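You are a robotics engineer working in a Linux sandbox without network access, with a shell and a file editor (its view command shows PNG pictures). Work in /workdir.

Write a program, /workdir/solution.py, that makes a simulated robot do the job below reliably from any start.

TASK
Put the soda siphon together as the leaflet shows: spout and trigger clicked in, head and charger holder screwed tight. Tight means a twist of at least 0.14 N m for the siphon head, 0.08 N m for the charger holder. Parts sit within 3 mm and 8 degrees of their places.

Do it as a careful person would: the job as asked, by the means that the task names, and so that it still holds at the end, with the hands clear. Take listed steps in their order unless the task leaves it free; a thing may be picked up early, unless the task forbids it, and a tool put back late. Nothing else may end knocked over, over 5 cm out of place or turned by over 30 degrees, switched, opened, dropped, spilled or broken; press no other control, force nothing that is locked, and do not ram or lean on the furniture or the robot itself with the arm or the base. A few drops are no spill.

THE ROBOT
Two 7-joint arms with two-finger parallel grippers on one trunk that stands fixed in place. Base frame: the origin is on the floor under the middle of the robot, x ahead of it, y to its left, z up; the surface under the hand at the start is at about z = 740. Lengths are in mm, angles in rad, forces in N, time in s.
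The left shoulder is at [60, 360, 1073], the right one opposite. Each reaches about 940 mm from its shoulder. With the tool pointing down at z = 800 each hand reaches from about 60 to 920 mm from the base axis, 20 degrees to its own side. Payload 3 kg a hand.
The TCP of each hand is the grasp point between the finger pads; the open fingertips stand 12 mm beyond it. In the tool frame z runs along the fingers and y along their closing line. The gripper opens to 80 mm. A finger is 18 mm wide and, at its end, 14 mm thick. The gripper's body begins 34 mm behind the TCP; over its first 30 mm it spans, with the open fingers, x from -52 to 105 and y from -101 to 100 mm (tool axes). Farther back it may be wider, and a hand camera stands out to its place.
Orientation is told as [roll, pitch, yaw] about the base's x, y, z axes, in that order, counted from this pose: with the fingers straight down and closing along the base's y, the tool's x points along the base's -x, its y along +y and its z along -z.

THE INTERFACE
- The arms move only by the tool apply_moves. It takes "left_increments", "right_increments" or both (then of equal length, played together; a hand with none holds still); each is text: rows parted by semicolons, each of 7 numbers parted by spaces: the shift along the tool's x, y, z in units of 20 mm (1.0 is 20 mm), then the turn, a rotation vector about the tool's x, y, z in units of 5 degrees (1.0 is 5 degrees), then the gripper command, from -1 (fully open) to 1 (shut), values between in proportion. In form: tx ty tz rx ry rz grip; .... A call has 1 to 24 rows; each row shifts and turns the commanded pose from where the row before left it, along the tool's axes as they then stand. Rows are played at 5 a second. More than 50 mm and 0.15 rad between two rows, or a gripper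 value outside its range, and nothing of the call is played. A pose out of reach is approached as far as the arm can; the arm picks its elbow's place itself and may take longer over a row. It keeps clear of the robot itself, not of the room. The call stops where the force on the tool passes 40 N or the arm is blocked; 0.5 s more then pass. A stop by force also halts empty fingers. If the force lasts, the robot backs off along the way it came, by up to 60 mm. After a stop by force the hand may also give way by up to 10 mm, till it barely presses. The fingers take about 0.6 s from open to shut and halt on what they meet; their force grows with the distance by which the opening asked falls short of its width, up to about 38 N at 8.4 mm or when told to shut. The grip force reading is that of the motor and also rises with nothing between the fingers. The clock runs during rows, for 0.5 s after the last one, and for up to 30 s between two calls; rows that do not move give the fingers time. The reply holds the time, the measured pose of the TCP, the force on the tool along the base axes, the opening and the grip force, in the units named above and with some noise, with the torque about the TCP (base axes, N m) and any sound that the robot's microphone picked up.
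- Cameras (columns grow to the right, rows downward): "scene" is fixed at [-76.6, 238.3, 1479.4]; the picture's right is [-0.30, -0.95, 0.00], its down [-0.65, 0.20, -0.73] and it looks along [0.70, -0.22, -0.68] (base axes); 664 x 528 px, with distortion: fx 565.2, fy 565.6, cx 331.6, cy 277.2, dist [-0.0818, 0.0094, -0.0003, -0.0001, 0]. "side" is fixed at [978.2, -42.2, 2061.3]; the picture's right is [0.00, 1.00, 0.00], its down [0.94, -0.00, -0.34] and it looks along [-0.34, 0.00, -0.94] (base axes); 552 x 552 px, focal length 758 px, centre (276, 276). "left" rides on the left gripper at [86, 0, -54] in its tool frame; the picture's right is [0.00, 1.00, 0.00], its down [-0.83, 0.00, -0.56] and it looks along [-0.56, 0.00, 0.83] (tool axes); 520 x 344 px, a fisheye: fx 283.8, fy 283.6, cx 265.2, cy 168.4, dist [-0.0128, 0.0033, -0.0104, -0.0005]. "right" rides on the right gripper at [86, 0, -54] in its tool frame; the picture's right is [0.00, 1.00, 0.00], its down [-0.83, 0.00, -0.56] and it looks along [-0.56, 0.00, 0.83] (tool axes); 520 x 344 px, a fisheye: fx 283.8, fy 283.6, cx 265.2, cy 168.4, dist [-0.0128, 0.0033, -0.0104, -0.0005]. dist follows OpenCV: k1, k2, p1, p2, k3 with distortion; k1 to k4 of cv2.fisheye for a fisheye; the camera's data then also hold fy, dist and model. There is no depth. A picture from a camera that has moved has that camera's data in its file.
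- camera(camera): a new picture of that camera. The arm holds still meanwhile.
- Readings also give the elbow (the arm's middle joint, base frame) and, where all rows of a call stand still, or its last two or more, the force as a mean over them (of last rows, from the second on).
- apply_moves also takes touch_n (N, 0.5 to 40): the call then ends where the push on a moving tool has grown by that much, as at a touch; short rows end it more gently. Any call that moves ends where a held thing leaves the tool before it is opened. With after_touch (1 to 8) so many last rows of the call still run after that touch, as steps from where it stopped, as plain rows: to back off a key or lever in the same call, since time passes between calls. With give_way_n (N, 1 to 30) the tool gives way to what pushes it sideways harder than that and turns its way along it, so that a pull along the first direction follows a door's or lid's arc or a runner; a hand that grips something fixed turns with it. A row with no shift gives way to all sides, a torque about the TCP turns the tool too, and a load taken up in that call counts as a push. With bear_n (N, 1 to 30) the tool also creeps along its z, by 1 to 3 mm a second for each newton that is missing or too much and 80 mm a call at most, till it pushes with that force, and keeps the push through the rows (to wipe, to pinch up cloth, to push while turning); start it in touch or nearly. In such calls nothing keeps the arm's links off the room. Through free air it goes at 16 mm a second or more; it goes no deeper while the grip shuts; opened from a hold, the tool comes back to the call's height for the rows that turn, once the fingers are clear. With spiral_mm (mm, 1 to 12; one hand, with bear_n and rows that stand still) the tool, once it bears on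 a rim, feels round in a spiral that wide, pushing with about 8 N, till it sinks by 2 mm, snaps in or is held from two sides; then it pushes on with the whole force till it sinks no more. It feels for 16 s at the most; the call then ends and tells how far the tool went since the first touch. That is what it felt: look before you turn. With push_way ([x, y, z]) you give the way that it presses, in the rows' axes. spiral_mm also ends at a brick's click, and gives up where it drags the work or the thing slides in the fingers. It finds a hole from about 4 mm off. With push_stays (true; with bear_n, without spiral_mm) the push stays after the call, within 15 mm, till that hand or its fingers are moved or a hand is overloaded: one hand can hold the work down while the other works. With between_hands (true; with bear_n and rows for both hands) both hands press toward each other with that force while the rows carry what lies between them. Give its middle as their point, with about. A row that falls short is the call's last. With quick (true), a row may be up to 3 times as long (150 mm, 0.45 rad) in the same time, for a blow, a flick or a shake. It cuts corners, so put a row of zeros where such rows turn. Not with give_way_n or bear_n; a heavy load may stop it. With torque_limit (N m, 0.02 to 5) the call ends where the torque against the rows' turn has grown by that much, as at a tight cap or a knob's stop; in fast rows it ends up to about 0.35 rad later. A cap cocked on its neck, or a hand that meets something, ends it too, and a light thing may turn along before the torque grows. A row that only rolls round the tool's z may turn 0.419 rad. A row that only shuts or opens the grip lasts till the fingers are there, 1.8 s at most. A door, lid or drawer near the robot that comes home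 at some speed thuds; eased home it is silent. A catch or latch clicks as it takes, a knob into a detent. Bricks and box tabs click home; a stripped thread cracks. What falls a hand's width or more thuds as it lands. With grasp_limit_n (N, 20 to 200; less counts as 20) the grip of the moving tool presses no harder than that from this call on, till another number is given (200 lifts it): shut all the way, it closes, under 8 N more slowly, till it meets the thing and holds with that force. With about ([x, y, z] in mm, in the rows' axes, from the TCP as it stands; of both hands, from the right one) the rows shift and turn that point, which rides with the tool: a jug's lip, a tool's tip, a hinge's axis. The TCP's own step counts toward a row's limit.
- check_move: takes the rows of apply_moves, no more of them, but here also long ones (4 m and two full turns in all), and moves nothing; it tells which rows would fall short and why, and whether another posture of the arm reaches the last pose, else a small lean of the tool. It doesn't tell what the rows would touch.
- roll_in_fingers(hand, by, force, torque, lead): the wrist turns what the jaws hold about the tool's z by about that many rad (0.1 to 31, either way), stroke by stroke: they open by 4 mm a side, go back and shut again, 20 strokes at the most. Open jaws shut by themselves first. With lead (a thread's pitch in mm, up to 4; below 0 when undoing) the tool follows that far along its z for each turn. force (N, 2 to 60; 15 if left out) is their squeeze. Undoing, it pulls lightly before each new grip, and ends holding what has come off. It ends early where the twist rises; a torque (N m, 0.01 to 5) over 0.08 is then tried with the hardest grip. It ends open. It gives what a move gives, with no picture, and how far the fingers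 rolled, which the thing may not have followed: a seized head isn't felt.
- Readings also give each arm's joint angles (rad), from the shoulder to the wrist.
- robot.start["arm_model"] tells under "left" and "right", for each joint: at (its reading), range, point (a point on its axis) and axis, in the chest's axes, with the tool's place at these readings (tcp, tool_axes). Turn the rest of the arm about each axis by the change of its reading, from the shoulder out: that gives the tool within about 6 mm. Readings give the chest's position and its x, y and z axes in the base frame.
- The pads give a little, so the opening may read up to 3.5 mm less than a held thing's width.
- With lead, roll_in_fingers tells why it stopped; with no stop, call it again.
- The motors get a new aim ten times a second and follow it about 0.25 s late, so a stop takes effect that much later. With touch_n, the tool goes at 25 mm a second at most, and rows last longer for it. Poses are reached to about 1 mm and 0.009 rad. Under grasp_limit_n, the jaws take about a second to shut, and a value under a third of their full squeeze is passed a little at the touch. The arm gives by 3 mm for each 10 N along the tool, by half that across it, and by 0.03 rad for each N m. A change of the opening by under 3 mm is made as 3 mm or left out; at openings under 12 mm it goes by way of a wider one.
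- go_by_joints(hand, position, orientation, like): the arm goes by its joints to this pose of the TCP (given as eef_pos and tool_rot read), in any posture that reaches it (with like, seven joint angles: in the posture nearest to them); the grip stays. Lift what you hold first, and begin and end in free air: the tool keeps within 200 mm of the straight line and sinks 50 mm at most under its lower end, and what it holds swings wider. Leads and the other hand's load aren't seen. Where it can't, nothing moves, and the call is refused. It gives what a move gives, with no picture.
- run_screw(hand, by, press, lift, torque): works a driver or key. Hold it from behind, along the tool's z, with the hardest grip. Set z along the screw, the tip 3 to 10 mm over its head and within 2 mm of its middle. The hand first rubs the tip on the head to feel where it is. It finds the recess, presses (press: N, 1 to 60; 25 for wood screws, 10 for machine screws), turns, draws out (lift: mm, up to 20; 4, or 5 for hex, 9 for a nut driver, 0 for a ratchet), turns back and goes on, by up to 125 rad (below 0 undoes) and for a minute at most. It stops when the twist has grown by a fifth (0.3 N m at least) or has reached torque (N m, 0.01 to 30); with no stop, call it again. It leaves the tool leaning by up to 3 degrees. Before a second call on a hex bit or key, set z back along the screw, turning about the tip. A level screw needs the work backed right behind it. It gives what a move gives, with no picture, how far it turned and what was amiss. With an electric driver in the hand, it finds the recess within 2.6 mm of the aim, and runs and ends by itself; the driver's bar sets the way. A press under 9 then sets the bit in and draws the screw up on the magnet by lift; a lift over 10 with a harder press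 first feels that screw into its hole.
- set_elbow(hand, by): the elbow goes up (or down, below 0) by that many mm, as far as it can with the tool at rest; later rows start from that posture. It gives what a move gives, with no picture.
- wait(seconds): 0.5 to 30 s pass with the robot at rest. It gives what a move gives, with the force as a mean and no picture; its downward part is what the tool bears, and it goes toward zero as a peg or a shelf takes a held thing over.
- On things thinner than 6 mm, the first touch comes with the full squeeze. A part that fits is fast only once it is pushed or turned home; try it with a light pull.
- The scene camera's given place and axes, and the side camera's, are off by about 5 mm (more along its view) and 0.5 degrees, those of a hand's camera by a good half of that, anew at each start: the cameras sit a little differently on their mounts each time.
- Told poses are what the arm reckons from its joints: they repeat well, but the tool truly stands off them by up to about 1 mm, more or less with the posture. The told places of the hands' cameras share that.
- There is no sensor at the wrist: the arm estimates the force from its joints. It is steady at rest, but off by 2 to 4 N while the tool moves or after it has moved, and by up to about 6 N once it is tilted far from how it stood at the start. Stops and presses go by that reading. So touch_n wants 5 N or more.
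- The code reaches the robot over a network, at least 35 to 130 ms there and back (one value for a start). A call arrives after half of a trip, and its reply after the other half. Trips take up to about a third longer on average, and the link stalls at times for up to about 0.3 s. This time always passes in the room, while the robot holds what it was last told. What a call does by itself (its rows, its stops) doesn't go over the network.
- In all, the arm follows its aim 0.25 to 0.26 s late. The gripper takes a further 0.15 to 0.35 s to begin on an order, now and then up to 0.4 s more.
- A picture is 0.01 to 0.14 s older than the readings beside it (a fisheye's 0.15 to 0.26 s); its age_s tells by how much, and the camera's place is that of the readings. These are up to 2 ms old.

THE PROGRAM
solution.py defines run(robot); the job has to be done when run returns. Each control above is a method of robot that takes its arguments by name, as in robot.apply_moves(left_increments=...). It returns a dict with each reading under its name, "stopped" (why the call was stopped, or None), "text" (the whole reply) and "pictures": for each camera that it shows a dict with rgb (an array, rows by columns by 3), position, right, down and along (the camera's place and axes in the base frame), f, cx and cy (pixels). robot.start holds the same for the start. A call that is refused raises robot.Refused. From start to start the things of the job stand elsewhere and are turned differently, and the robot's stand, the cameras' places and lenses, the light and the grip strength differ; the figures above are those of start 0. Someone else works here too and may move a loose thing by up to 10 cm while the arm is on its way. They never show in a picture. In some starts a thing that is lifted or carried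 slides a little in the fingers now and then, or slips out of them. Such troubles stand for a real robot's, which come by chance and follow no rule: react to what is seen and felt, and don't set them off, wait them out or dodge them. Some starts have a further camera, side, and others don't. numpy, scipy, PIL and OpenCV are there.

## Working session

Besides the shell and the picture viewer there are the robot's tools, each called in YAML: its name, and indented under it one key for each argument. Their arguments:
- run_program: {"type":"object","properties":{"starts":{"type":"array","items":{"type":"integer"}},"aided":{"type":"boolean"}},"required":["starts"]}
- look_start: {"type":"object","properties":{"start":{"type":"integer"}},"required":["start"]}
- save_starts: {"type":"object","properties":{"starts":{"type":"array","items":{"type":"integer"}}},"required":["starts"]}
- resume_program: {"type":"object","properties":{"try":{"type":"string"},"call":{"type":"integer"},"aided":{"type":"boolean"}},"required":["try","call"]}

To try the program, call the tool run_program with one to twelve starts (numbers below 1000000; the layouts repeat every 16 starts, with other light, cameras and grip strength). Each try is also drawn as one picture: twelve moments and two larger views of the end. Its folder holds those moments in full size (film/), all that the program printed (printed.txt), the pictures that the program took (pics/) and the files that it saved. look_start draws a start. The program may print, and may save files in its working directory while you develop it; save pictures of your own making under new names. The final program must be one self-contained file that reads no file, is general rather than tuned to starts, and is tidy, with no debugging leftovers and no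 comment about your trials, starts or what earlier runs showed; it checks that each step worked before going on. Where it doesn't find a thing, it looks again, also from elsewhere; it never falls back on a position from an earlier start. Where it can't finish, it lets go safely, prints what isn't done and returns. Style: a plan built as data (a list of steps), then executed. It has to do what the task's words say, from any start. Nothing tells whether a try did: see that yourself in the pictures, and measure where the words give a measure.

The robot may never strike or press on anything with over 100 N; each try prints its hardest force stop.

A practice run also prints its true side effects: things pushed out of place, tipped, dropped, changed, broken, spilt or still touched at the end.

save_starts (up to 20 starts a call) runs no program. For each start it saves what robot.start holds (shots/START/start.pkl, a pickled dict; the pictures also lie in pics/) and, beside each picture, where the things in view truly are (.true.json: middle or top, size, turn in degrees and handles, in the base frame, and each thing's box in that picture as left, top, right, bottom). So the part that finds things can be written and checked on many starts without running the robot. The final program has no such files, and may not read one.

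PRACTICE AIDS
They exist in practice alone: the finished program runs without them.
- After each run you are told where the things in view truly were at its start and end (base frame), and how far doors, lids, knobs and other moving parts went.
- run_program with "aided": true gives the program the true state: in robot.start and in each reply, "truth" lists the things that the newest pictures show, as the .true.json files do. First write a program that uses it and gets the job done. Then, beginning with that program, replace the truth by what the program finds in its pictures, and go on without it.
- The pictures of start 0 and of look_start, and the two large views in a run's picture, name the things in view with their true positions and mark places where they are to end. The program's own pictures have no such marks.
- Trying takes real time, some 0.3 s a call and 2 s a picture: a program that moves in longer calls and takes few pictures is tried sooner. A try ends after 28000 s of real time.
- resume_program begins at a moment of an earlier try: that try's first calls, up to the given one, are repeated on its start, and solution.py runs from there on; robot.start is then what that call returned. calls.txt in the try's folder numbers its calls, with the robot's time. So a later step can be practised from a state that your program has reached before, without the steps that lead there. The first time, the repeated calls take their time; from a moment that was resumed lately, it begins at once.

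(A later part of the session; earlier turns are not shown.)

```bash
cd /workdir && cat src/i_porter.py
```

```text
# ---------------------------------------------------------------- grips, and getting a part into the right one

HOVER = 65.0
HANDOVER_COST, DETOUR_COST = 6.0, 22.0


@cache
def usual_grips(name):
    """All grips at the part's pinches with which a hand fits round it."""
    found, kinds = [], itertools.count()
    for pinch in PINCHES[name]:
        balls = np.vstack([HAND_BALLS, finger_balls(pinch.width + CLEARANCE) - [0, 0, 20, 0],
                           *(finger_balls(pinch.width + 2) + [error, 0, 0, 0] for error in (-2, 2))])
        sides = (1,) if name in ROUND else (1, -1)
        for (rank, (x, z)), side, tilt in itertools.product(enumerate(pinch.pads), sides, range(-180, 180, 15)):
            axes = axes_zy(X if pinch.line[2] else -Z, side * pinch.line)
            frame = pose(pinch.point, axes) @ turn(Y, tilt) @ shift(-x, 0, -z)
            if gap_to(SHAPES[name].hull, carry_balls([frame], balls))[0] > 0:
                kind, final = next(kinds), abs(tilt) <= pinch.lean
                found += [Grip(turn(Z, spin) @ frame, pinch.width, kind, 0.5 * rank + final * abs(tilt) / 20, final)
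                          for spin in (range(0, 360, 15) if name in ROUND else [0])]
    return found


def squeeze(balls, tools):
    """For each tool: where between its fingers some balls lie, how wide they are, and whether they would be held."""
    x, y, z, radius = np.moveaxis(carry_balls(inverse(tools), balls), -1, 0)
    between_pads = (np.abs(x) < 8) & (np.abs(z) < 10)
    near_fingers = (np.abs(x) < 9.5 + radius) & (z < FINGERTIP + 1 + radius)
    contacts, held, rows = [], True, np.arange(len(tools))
    for side in (-1, 1):
        first = np.where(between_pads, side * y + radius, -np.inf).argmax(1)
        reach = np.where(near_fingers, side * y + radius, -WIDEST).max(1)
        contacts.append(np.array([x[rows, first], side * reach, z[rows, first]]))
        held &= between_pads[rows, first] & (reach - (side * y + radius)[rows, first] < 3)
    dx, width, dz = contacts[1] - contacts[0]
    opposed = (np.hypot(dx, dz) < 2 + 0.25 * width) & (np.abs(contacts)[:, 0].max(0) < 6)
    turns_along = width < 16
    return contacts[0][1] + width / 2, width, held & (opposed | turns_along)


def makeshift_grips(name, place, arms, count=600000):
    """Grips at random spots, good only for moving a part that no usual grip gets at."""
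    random, balls = np.random.default_rng(0), carry_balls([place], SHAPES[name].balls)[0]
    tools = np.tile(pose(balls[:, :3].mean(0)), (count, 1, 1))
    angles = random.uniform((0, -55, -8), (360, 55, 8), (count, 3))
    tools[:, :3, :3] = TOOL_DOWN @ Rotation.from_euler("ZYX", angles, degrees=True).as_matrix()
    in_reach = np.min([arm.stretch(tools) for arm in arms], 0) < FULL_STRETCH + 25
    tools = random.choice(tools[in_reach], count) if in_reach.any() else tools
    pads = random.uniform((-8, 0, 3), (8, 0, 10), (count, 3))
    tools[:, :3, 3] = random.choice(balls[:, :3], count) - np.einsum("nab,nb->na", tools[:, :3, :3], pads)
    lowest = tools[:, 2, 3] + FINGERTIP * tools[:, 2, 2] - 8 * np.abs(tools[:, 2, 0]) - 20 * np.abs(tools[:, 2, 1])
    tools = tools[lowest > (balls[:, 2] - balls[:, 3]).min() + 1]
    tools = tools[np.min([arm.stretch(tools) for arm in arms], 0) < FULL_STRETCH][:2000000 // len(balls)]
    middles, widths, held = squeeze(balls, tools)
    held &= widths > 0.85 * min(pinch.width for pinch in PINCHES[name])
    tools[:, :3, 3] += middles[:, None] * tools[:, :3, 1]
    tools, widths = inverse(place) @ tools[held][:3000], 4 * np.ceil(widths[held][:3000] / 4)
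    found = []
    for width in np.unique(widths[widths < WIDEST - CLEARANCE]):
        alike = tools[widths == width]
        gaps = gap_to(SHAPES[name].hull, carry_balls(alike, rider(width + CLEARANCE)), 2)
        found += [Grip(tool, width, cost=2 + width / 8, firm=False) for tool in alike[gaps > 1]]
    return found


@dataclass
class Pick:
    """A way to take a part up, rated together with all that has to follow."""
    route: Route = None
    grip: Grip = None
    merit: float = -np.inf


class Prospects:
    """Rates the grips on one part by how well it can be put in from them, as things stand."""

    def __init__(self, pilot, name):
        self.pilot, self.scene, self.name = pilot, pilot.scene, name
        self.ways, self.merits = {}, {}

    def floors(self, tools, width):
        """For tools that hold the part at its place: how far above it the fingers or the part itself stop."""
        joint, solids = JOINTS[self.name], self.scene.hulls(self.scene.siphon)
        fingers = carry_balls(tools, np.vstack([finger_balls(width), finger_balls(width + CLEARANCE)]))
        floors = np.full(len(tools), np.nan)
        for height in np.arange(joint.rest, joint.loose + 0.1, 0.5):
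            left = np.flatnonzero(np.isnan(floors))
            floors[left[gap_to(solids, fingers[left] + [0, 0, height, 0], 1) > 0.45]] = height
        return floors

    def way_in(self, hand, grip):
        """The best route on which a hand can put the part in with a grip."""
        name, home = self.name, self.scene.home(self.name)
        homes = np.array([home @ turn(Z, spin) for spin in ([0] if name in SOCKETS else range(0, 360, 15))])
        floors = self.floors(homes @ grip.pose, grip.width)
        if not (usable := np.isfinite(floors)).any():
            return None
        tools, floors = homes[usable] @ grip.pose, floors[usable]
        # The head's sockets are to lie across the way to the farther shoulder, within both arms' reach.
        farther = max((home[:3, 3] - arm.shoulder for arm in self.pilot.body.arms.values()), key=norm)
        costs = 4 * np.abs(homes[usable, :3, 0] @ unit(farther)) * (name == "head") * (norm(farther) > 650)
        ways = np.stack([raised(tools, JOINTS[name].clear + 22), raised(tools, floors)], 1)
        return best_route(self.pilot.routes(hand, ways, rider(grip.span), self.scene.solids([name]), costs, 0.4,
                                            rider(grip.span, Load(name, grip))))

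    def worth(self, hand, grip):
        if (hand, grip.kind) not in self.ways:
            self.ways[hand, grip.kind] = self.way_in(hand, grip) if grip.final else None
        return route.merit if (route := self.ways[hand, grip.kind]) else -np.inf

    def takeover(self, giver, given, least):
        """The best grip with which the other hand can take the part over, if its merit is more than the least."""
        choice = [grip for grip in usual_grips(self.name) if grip.final]
        balls = rider(choice[0].span)
        solids = hand_solids(given.pose, given.width) + hand_solids(given.pose, given.span)[len(HAND_BODY):]
        gaps = gap_to(solids, carry_balls([grip.pose for grip in choice], np.vstack([balls, balls - [0, 0, 30, 0]])), 6)
        bounds = [(2 * np.log(gap / 6) - grip.cost - HANDOVER_COST, grip)
                  for grip, gap in zip(choice, gaps) if gap > 2]
        taken = None
        for bound, grip in sorted(bounds, key=lambda pair: -pair[0]):
            if bound > least and (merit := bound + self.worth(OTHER[giver], grip)) > least:
                taken, least = grip, merit
        return taken, least

    def sequel(self, hand, grip, least=-np.inf):
        """What best follows a grip: the other hand's grip if it is to take over, and the merit."""
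        merit = max(self.worth(hand, grip), least)
        return self.takeover(hand, grip, merit) if grip.firm and merit < -HANDOVER_COST else (None, merit)

    def ways_to(self, hand, place, grips):
        """Routes to the part at a place, each with its grip."""
        grips = [grip for grip in grips if (up := place[2, :3] @ grip.pose[:3, :3])[2] < -0.6 and abs(up[1]) < 0.45]
        for width in {grip.width for grip in grips}:
            choice = [grip for grip in grips if grip.width == width]
            tools = place @ np.array([grip.pose for grip in choice])
            costs = np.degrees(np.arccos(np.minimum(-tools[:, 2, 2], 1))) / 20 + 8 * np.abs(tools[:, 2, 1])
            for route in self.pilot.routes(hand, np.stack([tools @ shift(z=-HOVER), tools], 1), rider(width + CLEARANCE),
                                           self.scene.solids([self.name]), costs + [grip.cost for grip in choice], 0.5):
                yield route, choice[route.index]

    def best_pick(self, place, grips):
        best = Pick()
        hopes = [Pick(route, grip, route.merit - HANDOVER_COST * (not grip.final))
                 for hand in HANDS for route, grip in self.ways_to(hand, place, grips)]
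        for hope in sorted(hopes, key=lambda hope: -hope.merit):
            if hope.merit > best.merit:
                if (key := (hope.route.hand, hope.grip.kind)) not in self.merits:
                    self.merits[key] = self.sequel(hope.route.hand, hope.grip, -DETOUR_COST)[1]
                if hope.route.merit + self.merits[key] > best.merit:
                    best = replace(hope, merit=hope.route.merit + self.merits[key])
        return best


class Porter:
    """Takes parts up, passes them from hand to hand and sets them down."""

    def __init__(self, scout):
        self.scout, self.pilot, self.body, self.scene = scout, scout.pilot, scout.body, scout.scene

    def any_pick(self, name):
        """The safest way to take a part up only to move it; close by the clutter if there is no other."""
        place = self.scene.places[name]
        grips = usual_grips(name) + makeshift_grips(name, place, self.body.arms.values())
        for scene in (self.scene, replace(self.scene, margin=-5)):
            prospects = Prospects(self.pilot.imagining(scene), name)
            if ways := [way for hand in HANDS for way in prospects.ways_to(hand, place, grips)]:
                return Pick(*max(ways, key=lambda way: way[0].merit))
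        return Pick()

    def plan_pick(self, prospects):
        name = prospects.name
        pick = prospects.best_pick(self.scene.places[name], usual_grips(name))
        if pick.merit < -DETOUR_COST:
            pick = self.any_pick(name)
        if not pick.route:
            self.scene.doubt(name)
            raise Trouble(f"no hand can get at the {name}")
        return pick

    def shut(self, hand, name, grip):
        """Shuts the fingers; tells whether they have met something of the grip's width."""
        self.body.jaws(hand, 0, grasp_limit_n=GENTLE.get(name, 200))
        return max(2, grip.firm * (grip.width - 4.5)) < self.body.opening(hand) < grip.width + 3

    def reach_to(self, hand, target):
        """Brings open fingers round a part, along their own direction."""
        near = target @ shift(z=-18)
        met = self.pilot.feel(hand, [near], 10, 10)
        if not met:
            self.pilot.aim(hand, (0, 0, 0), near[:3, 3])
            met = self.pilot.feel(hand, [target], 3, 7)
        if norm(self.body.tool(hand)[:3, 3] - target[:3, 3]) > (2.5 if met else 5):
            self.pilot.back_off(hand, 40)
            raise Trouble(f"the {hand} hand {'met something' if met else 'fell short'} on its way to a grip")

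    def take(self, name, pick):
        hand, grip = pick.route.hand, pick.grip
        self.pilot.park(OTHER[hand])
        self.body.asked[hand] = grip.span
        self.pilot.enter(pick.route)
        target = self.scout.confirm(name, hand) @ grip.pose
        self.reach_to(hand, target)
        if not self.shut(hand, name, grip):
            self.body.jaws(hand, grip.span + 6)
            self.pilot.back_off(hand)
            raise Trouble(f"the {hand} hand missed the {name}")
        self.pilot.loads[hand] = Load(name, grip)
        self.scene.away.add(name)
        self.pilot.move(hand, [raised(target, 45)], 10)

    def let_go(self, hand):
        load, place = self.pilot.loads[hand], self.pilot.held_place(hand)
        self.pilot.loads[hand] = None
        self.scene.lose(load.name, place)
        self.body.jaws(hand, self.body.opening(hand) + CLEARANCE + 2)
        self.pilot.back_off(hand)

    def meeting(self, giver, taken):
        """The poses and postures in which one hand holds a part out and the other stands ready for it."""
        arms, taker, side = self.body.arms, OTHER[giver], np.sign(self.body.arms[giver].shoulder[1])
        spot = (470, np.clip(self.scout.ground[:, 1].mean(), -120, 200), self.scene.table + 450)
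        parts = np.tile(pose(spot), (3000, 1, 1))
        parts[:, :3, :3] = Rotation.random(len(parts), np.random.default_rng(1)).as_matrix()
        gives, takes = parts @ self.pilot.loads[giver].grip.pose, parts @ taken.pose
        keep = ((side * gives[:, 1, 2] < -0.3) & (side * takes[:, 1, 2] > 0.3)
                & (np.maximum(gives[:, 2, 2], takes[:, 2, 2]) < 0.2))
        if not keep.any():
            raise Trouble("the hands cannot meet")
        gives, takes = gives[keep], takes[keep]
        readies = takes @ shift(z=-130)
        (give_joints, ok_a), (ready_joints, ok_b) = arms[giver].solve(gives), arms[taker].solve(readies)
        take_joints, ok_c = arms[taker].solve(takes, ready_joints)
        margins = np.min([arms[giver].margin(give_joints), arms[taker].margin(ready_joints),
                          arms[taker].margin(take_joints)], 0)
        merit = (np.minimum(margins, 0.5) - 0.3 * np.abs(gives[:, 2, 2] - takes[:, 2, 2])
                 - 0.2 * (np.abs(gives[:, 0, 2]) + np.abs(takes[:, 0, 2]))
                 - self.pilot.dread(giver, gives) - self.pilot.dread(taker, readies))
        for k in sorted(np.flatnonzero(ok_a & ok_b & ok_c & (margins > 0.15)), key=lambda k: -merit[k]):
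            giving, taking = arms[giver].balls(give_joints[k])[0], arms[taker].balls(take_joints[k])[0]
            if gap_to(ball_solids(giving), taking) > 20 and gap_to(self.scene.solids(), np.vstack([giving, taking])) > 20:
                return gives[k], give_joints[k], readies[k], ready_joints[k]
        raise Trouble("the hands cannot meet")

    def hand_over(self, giver, taken):
        taker, load = OTHER[giver], self.pilot.loads[giver]
        give, give_joints, ready, ready_joints = self.meeting(giver, taken)
        self.pilot.goals = {giver: give, taker: ready}
        self.pilot.park(taker)
        self.pilot.swing(giver, give, give_joints)
        self.pilot.swing(taker, ready, ready_joints)
        self.pilot.exits[taker] = ready
        self.body.asked[taker] = taken.span
        self.pilot.move(taker, [ready @ shift(z=130 - HOVER)])
        self.scout.follow_load(giver, self.scout.both_look(giver))
        target = self.pilot.held_place(giver) @ taken.pose
        if gap_to(self.pilot.hand_solids(giver), carry_balls([target], rider(taken.span))[0]) < 0.5:
            raise Trouble(f"the {load.name} leaves no room for the {taker} hand")
        self.reach_to(taker, target)
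        if not self.shut(taker, load.name, taken):
            self.body.jaws(taker, taken.span)
            raise Trouble(f"the {taker} hand missed the {load.name}")
        del self.pilot.exits[taker]
        self.pilot.loads.update({taker: Load(load.name, taken), giver: None})
        self.body.jaws(giver, load.grip.span)
        self.pilot.back_off(giver, 110)
        self.pilot.park(giver)

    def free_spots(self):
        """Places among the things, and so on the table, with room round them; the handiest first."""
        ground = self.scout.ground
        spots = lattice(ground.min(0), ground.max(0), 12)
        sides = ConvexHull(ground).equations
        spots = spots[(spots @ sides[:, :2].T + sides[:, 2]).max(1) < 0]
        spots = np.column_stack([spots, np.full(len(spots), self.scene.table)])
        low, high = (np.min([solid.distance(spots + height * Z) for solid in self.scene.solids()], 0)
                     for height in (5, 110))
        reach = np.max([norm((spots - arm.shoulder)[:, :2]) for arm in self.body.arms.values()], 0)
        merit = np.minimum(low, 70) + 0.5 * np.minimum(high, 130) - 0.25 * np.maximum(reach - 720, 0)
        chosen = []
        for k in np.argsort(-merit):
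            if low[k] > 25 and all(norm(spots[k] - other) > 40 for other in chosen):
                chosen.append(spots[k])
        return chosen

    @staticmethod
    def stance(load, balls):
        """The tool's pose that stands a part on the plane z = 0, in the rest that suits its grip best."""
        stances = []
        for rank, ups in enumerate((USUAL_RESTS[load.name], FALLEN_RESTS[load.name], [Z])):
            for up, spin in itertools.product(ups, range(0, 360, 15) if load.name in ROUND else [0]):
                tool = SHAPES[load.name].resting(up) @ turn(Z, spin) @ load.grip.pose
                lift = 1 - (balls[:, :3] @ tool[2, :3] - balls[:, 3]).min() - tool[2, 3]
                cost = 4 * rank + lift + tool[2, 2] + 100 * max(tool[2, 2] + 0.6, 0)
                stances.append((cost, raised(tool, lift)))
        return min(stances, key=lambda stance: stance[0])[1]

    def plan_drop(self, hand, prospects):
        """A route to a free place at which the hand's part can be taken up well again."""
        load = self.pilot.loads[hand]
        balls = rider(load.grip.span + 2, load)
        stance, options = self.stance(load, balls), []
        for spot in self.free_spots()[:8]:
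            tools = np.array([pose(spot) @ turn(Z, yaw) @ stance for yaw in range(0, 360, 30)])
            for route in self.pilot.routes(hand, np.stack([raised(tools, 30), tools], 1), balls, self.scene.solids(),
                                           least=4)[:6]:
                pick = prospects.best_pick(route.poses[-1] @ load.seat, usual_grips(load.name))
                options.append(replace(route, merit=route.merit + max(pick.merit, -50)))
                if options[-1].merit > -HANDOVER_COST - 4 - 0.25 * len(options):
                    return best_route(options)
        if not options:
            raise Trouble(f"there is no place to set the {load.name} down")
        return best_route(options)

    def set_down(self, hand, prospects=None):
        name = self.pilot.loads[hand].name
        route = self.plan_drop(hand, prospects or Prospects(self.pilot, name))
        self.pilot.park(OTHER[hand])
        self.pilot.enter(route)
        self.pilot.feel(hand, [raised(route.poses[-1], -2)], 3, 6)
        self.let_go(hand)
        self.scout.need(name)

    def fetch(self, name):
        """Gets a part into a grip in which it can be put in; gives the route on which it is."""
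        for _ in range(9):
            prospects, hand = Prospects(self.pilot, name), self.pilot.holder()
            if not hand:
                self.scout.need(name)
                self.take(name, self.plan_pick(prospects))
                continue
            grip = self.pilot.loads[hand].grip
            taken, merit = prospects.sequel(hand, grip)
            if taken:
                self.hand_over(hand, taken)
            elif np.isfinite(merit):
                return prospects.ways[hand, grip.kind]
            else:
                self.set_down(hand, prospects)
        raise Trouble(f"the {name} cannot be brought into a good grip")

    def make_handy(self, name):
        """Moves a part to a better place if it would be hard to get at once the head is on."""
        later = Prospects(self.pilot.imagining(self.scene.once_joined("head")), name)
        if not self.pilot.holder():
            self.scout.need(name)
            handy = later.best_pick(self.scene.places[name], usual_grips(name)).merit > -DETOUR_COST
            if handy or not (pick := self.any_pick(name)).route:
                return
            self.take(name, pick)
        self.set_down(self.pilot.holder(), later)
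```

```bash
cd /workdir && cat src/d_body.py src/g_pilot.py
```

```text
# ---------------------------------------------------------------- the robot's controls

CAMERA_MOUNT = pose((86.3, 0, -54.3), np.column_stack([Y, unit((-0.827, 0, -0.562)), unit((-0.562, 0, 0.827))]))
WIDEST = 80.0
MOST_ROWS = 24


def camera_at(position, target, down):
    """The tool's pose that puts its camera at a position, looking at a target."""
    along = unit(np.subtract(target, position))
    return pose(position, axes_zy(along, down)) @ inverse(CAMERA_MOUNT)


class Body:
    """The robot's controls in terms of poses, with its newest readings."""

    def __init__(self, robot):
        self.robot = robot
        self.readings = dict(robot.start)
        chest = pose(robot.start["chest position"], np.array(robot.start["chest axes"]).T)
        self.arms = {hand: Arm(robot.start["arm_model"][hand], chest) for hand in HANDS}
        self.sounds = []
        self.asked = dict.fromkeys(HANDS, WIDEST)
        self.mounts = dict.fromkeys(HANDS, CAMERA_MOUNT)
        self.offsets = dict.fromkeys(HANDS, np.zeros(3))
        self.errors = dict.fromkeys(HANDS, (np.zeros(3), np.eye(3)))

    def call(self, control, **arguments):
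        try:
            reply = getattr(self.robot, control)(**arguments)
        except self.robot.Refused as refusal:
            raise Refusal(f"{control} was refused: {refusal}") from refusal
        self.readings.update(reply)
        self.sounds += [line for line in reply["text"].splitlines() if line.startswith("heard")]
        return reply

    def told(self, hand):
        axes = Rotation.from_euler("xyz", self.readings[f"{hand}_tool_rot"]).as_matrix()
        return pose(self.readings[f"{hand}_eef_pos"], axes @ TOOL_DOWN)

    def tool(self, hand):
        told, (way, spin) = self.told(hand), self.errors[hand]
        return pose(told[:3, 3] + way + self.offsets[hand], spin @ told[:3, :3])

    def look(self, hand):
        """Takes a picture; the camera's place also tells the tool's pose more finely than the readings."""
        self.call("wait", seconds=0.5)
        picture = self.call("camera", camera=hand)["pictures"][hand]
        tool = pose(picture["position"], axes_zy(picture["along"], picture["down"])) @ inverse(CAMERA_MOUNT)
        told = self.told(hand)
        self.errors[hand] = (tool[:3, 3] - told[:3, 3], tool[:3, :3] @ told[:3, :3].T)
        return View(picture, hand, self.tool(hand), self.opening(hand), self.mounts[hand])

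    def joints(self, hand):
        return np.array(self.readings[f"{hand}_joint angles"], float)

    def opening(self, hand):
        return self.readings[f"{hand}_opening"]

    def force(self, hand):
        return np.array(self.readings[f"{hand}_ft_force"], float)

    def play(self, hand, steps, **options):
        """Plays steps (poses, each in the frame of the one before); tells why they stopped."""
        grip = 1 - 2 * self.asked[hand] / WIDEST
        rows = [np.r_[step[:3, 3] / 20, np.degrees(rotation_between(np.eye(4), step)) / 5, grip] for step in steps]
        for first in range(0, len(rows), MOST_ROWS):
            text = "; ".join(" ".join(f"{value:.4f}" for value in row) for row in rows[first:first + MOST_ROWS])
            stopped = self.call("apply_moves", **{f"{hand}_increments": text}, **options)["stopped"]
            if stopped:
                return stopped
        return None

    def follow(self, hand, targets, step=40.0, angle=0.14, **options):
        """Goes in straight lines through the targets."""
        path = [self.tool(hand)]
        for target in targets:
            path += between(path[-1], target, step, angle)
        return self.play(hand, [inverse(a) @ b for a, b in zip(path, path[1:])], **options)

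    def rest(self, hand, rows=1, **options):
        return self.play(hand, [np.eye(4)] * rows, **options)

    def roll(self, hand, degrees, step=22.5, **options):
        count = int(max(1, np.ceil(abs(degrees) / step)))
        return self.play(hand, [turn(Z, degrees / count)] * count, **options)

    def jaws(self, hand, opening, **options):
        self.asked[hand] = float(np.clip(opening, 0, WIDEST))
        return self.rest(hand, **options)

    def swing(self, hand, target, joints):
        """Goes to the target by the joints."""
        angles = Rotation.from_matrix(target[:3, :3] @ TOOL_DOWN).as_euler("xyz")
        return self.call("go_by_joints", hand=hand, position=(target[:3, 3] - self.offsets[hand]).tolist(),
                         orientation=angles.tolist(), like=np.asarray(joints).tolist())["stopped"]


# ---------------------------------------------------------------- what stands where, and ways round it

FAR = 25.0
HEADROOM = 335.0
TABLE_GUESS = 740.0


def gap_to(solids, balls, far=FAR):
    """The room between some solids and each set of balls, up to a far one."""
    flat = balls.reshape(-1, 4)
    gaps = np.full(len(flat), float(far))
    x, y, z, radius = np.ascontiguousarray(flat.T)
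    for solid in solids:
        middle, extent = solid.frame[:3, 3], np.abs(solid.frame[:3, :3]) @ solid.half + far
        near = np.flatnonzero(z - radius < middle[2] + extent[2])
        near = near[(np.abs(x[near] - middle[0]) - radius[near] < extent[0])
                    & (np.abs(y[near] - middle[1]) - radius[near] < extent[1])]
        gaps[near] = np.minimum(gaps[near], solid.distance(flat[near, :3]) - radius[near])
    return gaps.reshape(balls.shape[:-1]).min(-1)


def ball_solids(balls):
    return [Solid(pose(ball[:3]), (ball[3],) * 3, True) for ball in balls]


@dataclass
class Scene:
    """What is known of the things on the table."""
    table: float = TABLE_GUESS
    places: dict = field(default_factory=dict)
    away: set = field(default_factory=set)  # held or lost: their places are only where they were last
    siphon: list = field(default_factory=lambda: ["bottle"])
    clutter: list = field(default_factory=list)
    margin: float = 5.0  # kept round the clutter
    decoys: list = field(default_factory=list)

    def knows(self, name):
        return name in self.places and name not in self.away

    def group(self, name):
        return self.siphon if name in self.siphon else [name]

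    def note(self, name, place):
        """Notes a thing's place; what is joined with it goes along."""
        if name in self.places:
            change = place @ inverse(self.places[name])
            self.places.update({other: change @ self.places[other] for other in self.group(name)})
        self.places[name] = place
        self.away.discard(name)

    def join(self, name, place):
        self.note(name, place)
        self.siphon.append(name)

    def lose(self, name, place):
        self.places[name] = place
        self.away.add(name)

    def doubt(self, name):
        """Notes that a thing may not be where it was taken to be."""
        self.away.add(name)
        self.decoys.append((name, self.places[name][:3, 3]))

    def home(self, name):
        return self.places[JOINTS[name].host] @ JOINTS[name].home

    def once_joined(self, name):
        """The scene as it will be with one more part in the siphon."""
        return replace(self, places=self.places | {name: self.home(name)}, away=self.away - {name},
                       siphon=self.siphon + [name])

    def hulls(self, names):
        return [solid.moved(self.places[name]) for name in names if self.knows(name) for solid in SHAPES[name].hull]

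    def cores(self, names):
        return [solid.moved(self.places[name]) for name in names if self.knows(name) for solid in SHAPES[name].core]

    def solids(self, without=()):
        return [solid.grown(self.margin) for solid in self.clutter] + self.hulls(set(self.places) - set(without))

    def blockers(self, name):
        """The big things that may hide a thing from a camera."""
        others = {"bottle", "block", "head"} - set(self.group(name))
        return self.clutter[:1] + [solid for solid in self.cores(others) if min(solid.half) > 5]

    def on_block(self, name, place):
        """Whether a part lies over the drying block's plate."""
        if name in ("block", "bottle") or not self.knows("block"):
            return False
        points = carry(inverse(self.places["block"]) @ place, SHAPES[name].points)
        return bool(np.all(np.abs(points[:, :2]) < SHAPES["block"].size[:2] / 2 + 2, 1).any())

    def has_room(self, name, balls, without=()):
        """Whether a thing could fill some balls, for all else that is known."""
        others = set(self.places) - {*without, *self.group(name)}
        return name == "block" or gap_to(self.clutter[1:] + self.hulls(others), balls) > -3

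    def may_be_at(self, name, place):
        """Whether there is room there, and the place has not been doubted twice."""
        doubts = sum(name == other and norm(place[:3, 3] - spot) < 8 for other, spot in self.decoys)
        balls = carry_balls([place], SHAPES[name].balls)[0]
        return doubts < 2 and self.has_room(name, balls, ["block"] * (name == "tube"))


@dataclass
class Route:
    """Poses from free air down to a goal, with the posture at the first."""
    hand: str
    poses: np.ndarray
    joints: np.ndarray
    index: int
    merit: float


def best_route(routes):
    return max(routes, key=lambda route: route.merit, default=None)


def rider(opening, load=None):
    """Balls round a hand and its load; those of the hand's body keep some more distance."""
    balls = [HAND_BALLS + [0, 0, 0, 3], finger_balls(opening)]
    if load:
        balls.append(carry_balls([load.seat], SHAPES[load.name].balls)[0])
    return np.vstack(balls)


def hand_solids(tool, opening):
    return [solid.moved(tool) for solid in HAND_BODY + finger_solids(opening)]


class Pilot:
    """Plans and makes the arms' ways through free air."""

    def __init__(self, body, scene):
        self.body, self.scene = body, scene
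        self.loads = dict.fromkeys(HANDS)
        self.parked = dict.fromkeys(HANDS, False)
        self.exits = {}  # poses by way of which hands have to leave where they are
        self.goals = {}  # the pose that each hand set out for last
        self.mishaps = []  # hands and their goals when something went wrong

    def imagining(self, scene):
        """A pilot that plans for another scene."""
        pilot = copy.copy(self)
        pilot.scene = scene
        return pilot

    def holder(self):
        """The hand that holds a part, if any does."""
        return next((hand for hand, load in self.loads.items() if load), None)

    def dread(self, hand, tools):
        """A cost for each pose, by how often something went wrong at about that pose."""
        costs = np.zeros(tools.shape[:-2])
        for place in (place for other, place in self.mishaps if other == hand):
            alike = np.einsum("...ab,ab->...", tools[..., :3, :3], place[:3, :3]) > 2.8
            costs += 4 * (alike & (norm(tools[..., :3, 3] - place[:3, 3]) < 30))
        return costs

    def held_place(self, hand):
        return self.body.tool(hand) @ self.loads[hand].seat

    def hand_solids(self, hand):
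        return hand_solids(self.body.tool(hand), self.body.opening(hand))

    def arm_solids(self, hand):
        """A whole arm as it stands."""
        load = self.loads[hand]
        held = [solid.moved(self.held_place(hand)) for solid in SHAPES[load.name].hull] if load else []
        return self.hand_solids(hand) + held + ball_solids(self.body.arms[hand].balls(self.body.joints(hand))[0])

    def lift_needed(self, tools, balls):
        """How far the poses have to rise until all that rides on them is well above everything on the table."""
        lowest = (tools[:, 2, :3] @ balls[:, :3].T - balls[:, 3]).min(1) + tools[:, 2, 3]
        top = max([self.scene.table + HEADROOM] + [self.scene.places[name][2, 3] + SHAPES[name].size[2] + 70
                                                   for name in self.scene.siphon[1:]])
        return np.maximum(top - lowest, 0)

    def routes(self, hand, ways, balls, solids, costs=0.0, least=1.0, high_balls=None):
        """The usable ones of some ways (each a few poses), best first; each starts in free air."""
        ways, arm, solids = np.asarray(ways), self.body.arms[hand], solids + [self.body.arms[OTHER[hand]].foot]
        gates = raised(ways[:, 0], self.lift_needed(ways[:, 0], balls if high_balls is None else high_balls))
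        ways = np.concatenate([arm.within_reach(gates)[:, None], ways], 1)
        gaps, margins, joints = np.full(len(ways), FAR), np.ones(len(ways)), np.zeros((len(ways), 7))
        left = np.flatnonzero((arm.stretch(ways.reshape(-1, 4, 4)).reshape(len(ways), -1) < FULL_STRETCH).all(1))
        for stage in range(ways.shape[1] - 1, -1, -1):
            for share in (0, 0.12, 0.3, 0.6) if stage else (0,):
                riding = carry_balls(ways[left, stage], balls)
                riding[..., :3] += share * (ways[left, stage - 1] - ways[left, stage])[:, None, :3, 3]
                gaps[left] = np.minimum(gaps[left], gap_to(solids, riding))
                left = left[(gaps[left] > least) & ((riding[..., 2] - riding[..., 3]).min(1) > self.scene.table + 0.5)]
            if len(left) == 0:
                return []
            joints[left], ok = arm.solve(ways[left, stage], None if stage == ways.shape[1] - 1 else joints[left])
            margins[left] = np.minimum(margins[left], arm.margin(joints[left]))
            links = arm.balls(joints[left]) + [0, 0, 0, 5]
            gaps[left] = np.minimum(gaps[left], gap_to(solids, links))
            left = left[ok & (margins[left] > 0.04) & (gaps[left] > least)
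                        & ((links[..., 2] - links[..., 3]).min(1) > self.scene.table)]
        merit = (2 * np.log(np.clip(gaps, 0.1, 15) / 15) + 2 * np.log(np.clip(margins, 0.01, 0.4) / 0.4)
                 - self.dread(hand, ways).max(1) - costs)
        return [Route(hand, ways[k], joints[k], k, merit[k]) for k in sorted(left, key=lambda k: -merit[k])]

    def check_load(self, hand):
        load = self.loads[hand]
        if load and self.body.opening(hand) < 2:
            self.scene.lose(load.name, self.held_place(hand))
            self.loads[hand] = None
            raise Trouble(f"the {load.name} slipped out of the {hand} hand")

    def arrive(self, hand, stopped):
        """Checks the load after a move, and hands on why the move was stopped."""
        self.parked[hand] = False
        if stopped and self.loads[hand]:
            self.body.call("wait", seconds=0.8)
        self.check_load(hand)
        return stopped

    def feel(self, hand, targets, step, touch):
        """Goes slowly through the targets; tells whether it met something."""
        return bool(self.arrive(hand, self.body.follow(hand, targets, step, touch_n=touch)))

    def move(self, hand, targets, step=25.0, **options):
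        if stopped := self.arrive(hand, self.body.follow(hand, targets, step, **options)):
            raise Trouble(f"the {hand} hand was stopped: {stopped}")

    def aim(self, hand, point, target):
        """Brings a point of the tool's frame to a target, making up for what the arm falls short."""
        for _ in range(3):
            miss = target - carry(self.body.tool(hand), point)
            if norm(miss[:2]) < 0.6 and abs(miss[2]) < 1:
                break
            self.move(hand, [pose(miss - unit(miss) * min(norm(miss) / 2, 0.5)) @ self.body.tool(hand)])

    def ease(self, hand):
        """Takes back a downward push."""
        for _ in range(3):
            if (push := self.body.force(hand)[2]) < 5:
                break
            self.move(hand, [raised(self.body.tool(hand), 0.35 * push)], 4)

    def rise(self, hand):
        if hand in self.exits:
            self.move(hand, [self.exits.pop(hand)])
        here = self.body.tool(hand)[None]
        lift = self.lift_needed(here, rider(self.body.opening(hand), self.loads[hand]))[0]
        if lift > 5:
            self.move(hand, self.body.arms[hand].within_reach([raised(here[0], lift * k / 3) for k in (1, 2, 3)]), 30)

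    def swing(self, hand, target, joints, splits=1):
        """Goes through free air to a pose in a posture; in two halves, if the whole way is refused."""
        self.rise(hand)
        try:
            stopped = self.body.swing(hand, target, joints)
        except Refusal:
            if not splits:
                raise
            arm, halfway = self.body.arms[hand], (self.body.joints(hand) + joints) / 2
            tools = arm.tools(halfway)
            tools = arm.within_reach(raised(tools, self.lift_needed(tools, rider(WIDEST, self.loads[hand]))))
            self.swing(hand, tools[0], arm.solve(tools, halfway)[0][0], splits - 1)
            self.swing(hand, target, joints, splits - 1)
            return
        if self.arrive(hand, stopped):
            raise Trouble(f"the {hand} arm was stopped: {stopped}")

    def park(self, hand):
        if not self.parked[hand]:
            arm = self.body.arms[hand]
            target = pose(arm.shoulder + [240, np.sign(arm.shoulder[1]) * 160, 180], TOOL_DOWN)
            self.swing(hand, target, arm.solve([target])[0][0], 2)
            self.parked[hand] = True

    def enter(self, route, stages=1):
        """Swings to the route's start and goes down its first stages."""
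        self.goals[route.hand] = route.poses[-1]
        self.swing(route.hand, route.poses[0], route.joints)
        self.move(route.hand, route.poses[1:1 + stages])
        if norm((self.body.tool(route.hand) - route.poses[stages])[:3, 3]) > 12:
            raise Trouble(f"the {route.hand} arm falls short")

    def back_off(self, hand, distance=55.0):
        self.move(hand, [self.body.tool(hand) @ shift(z=-distance)], 15)
```

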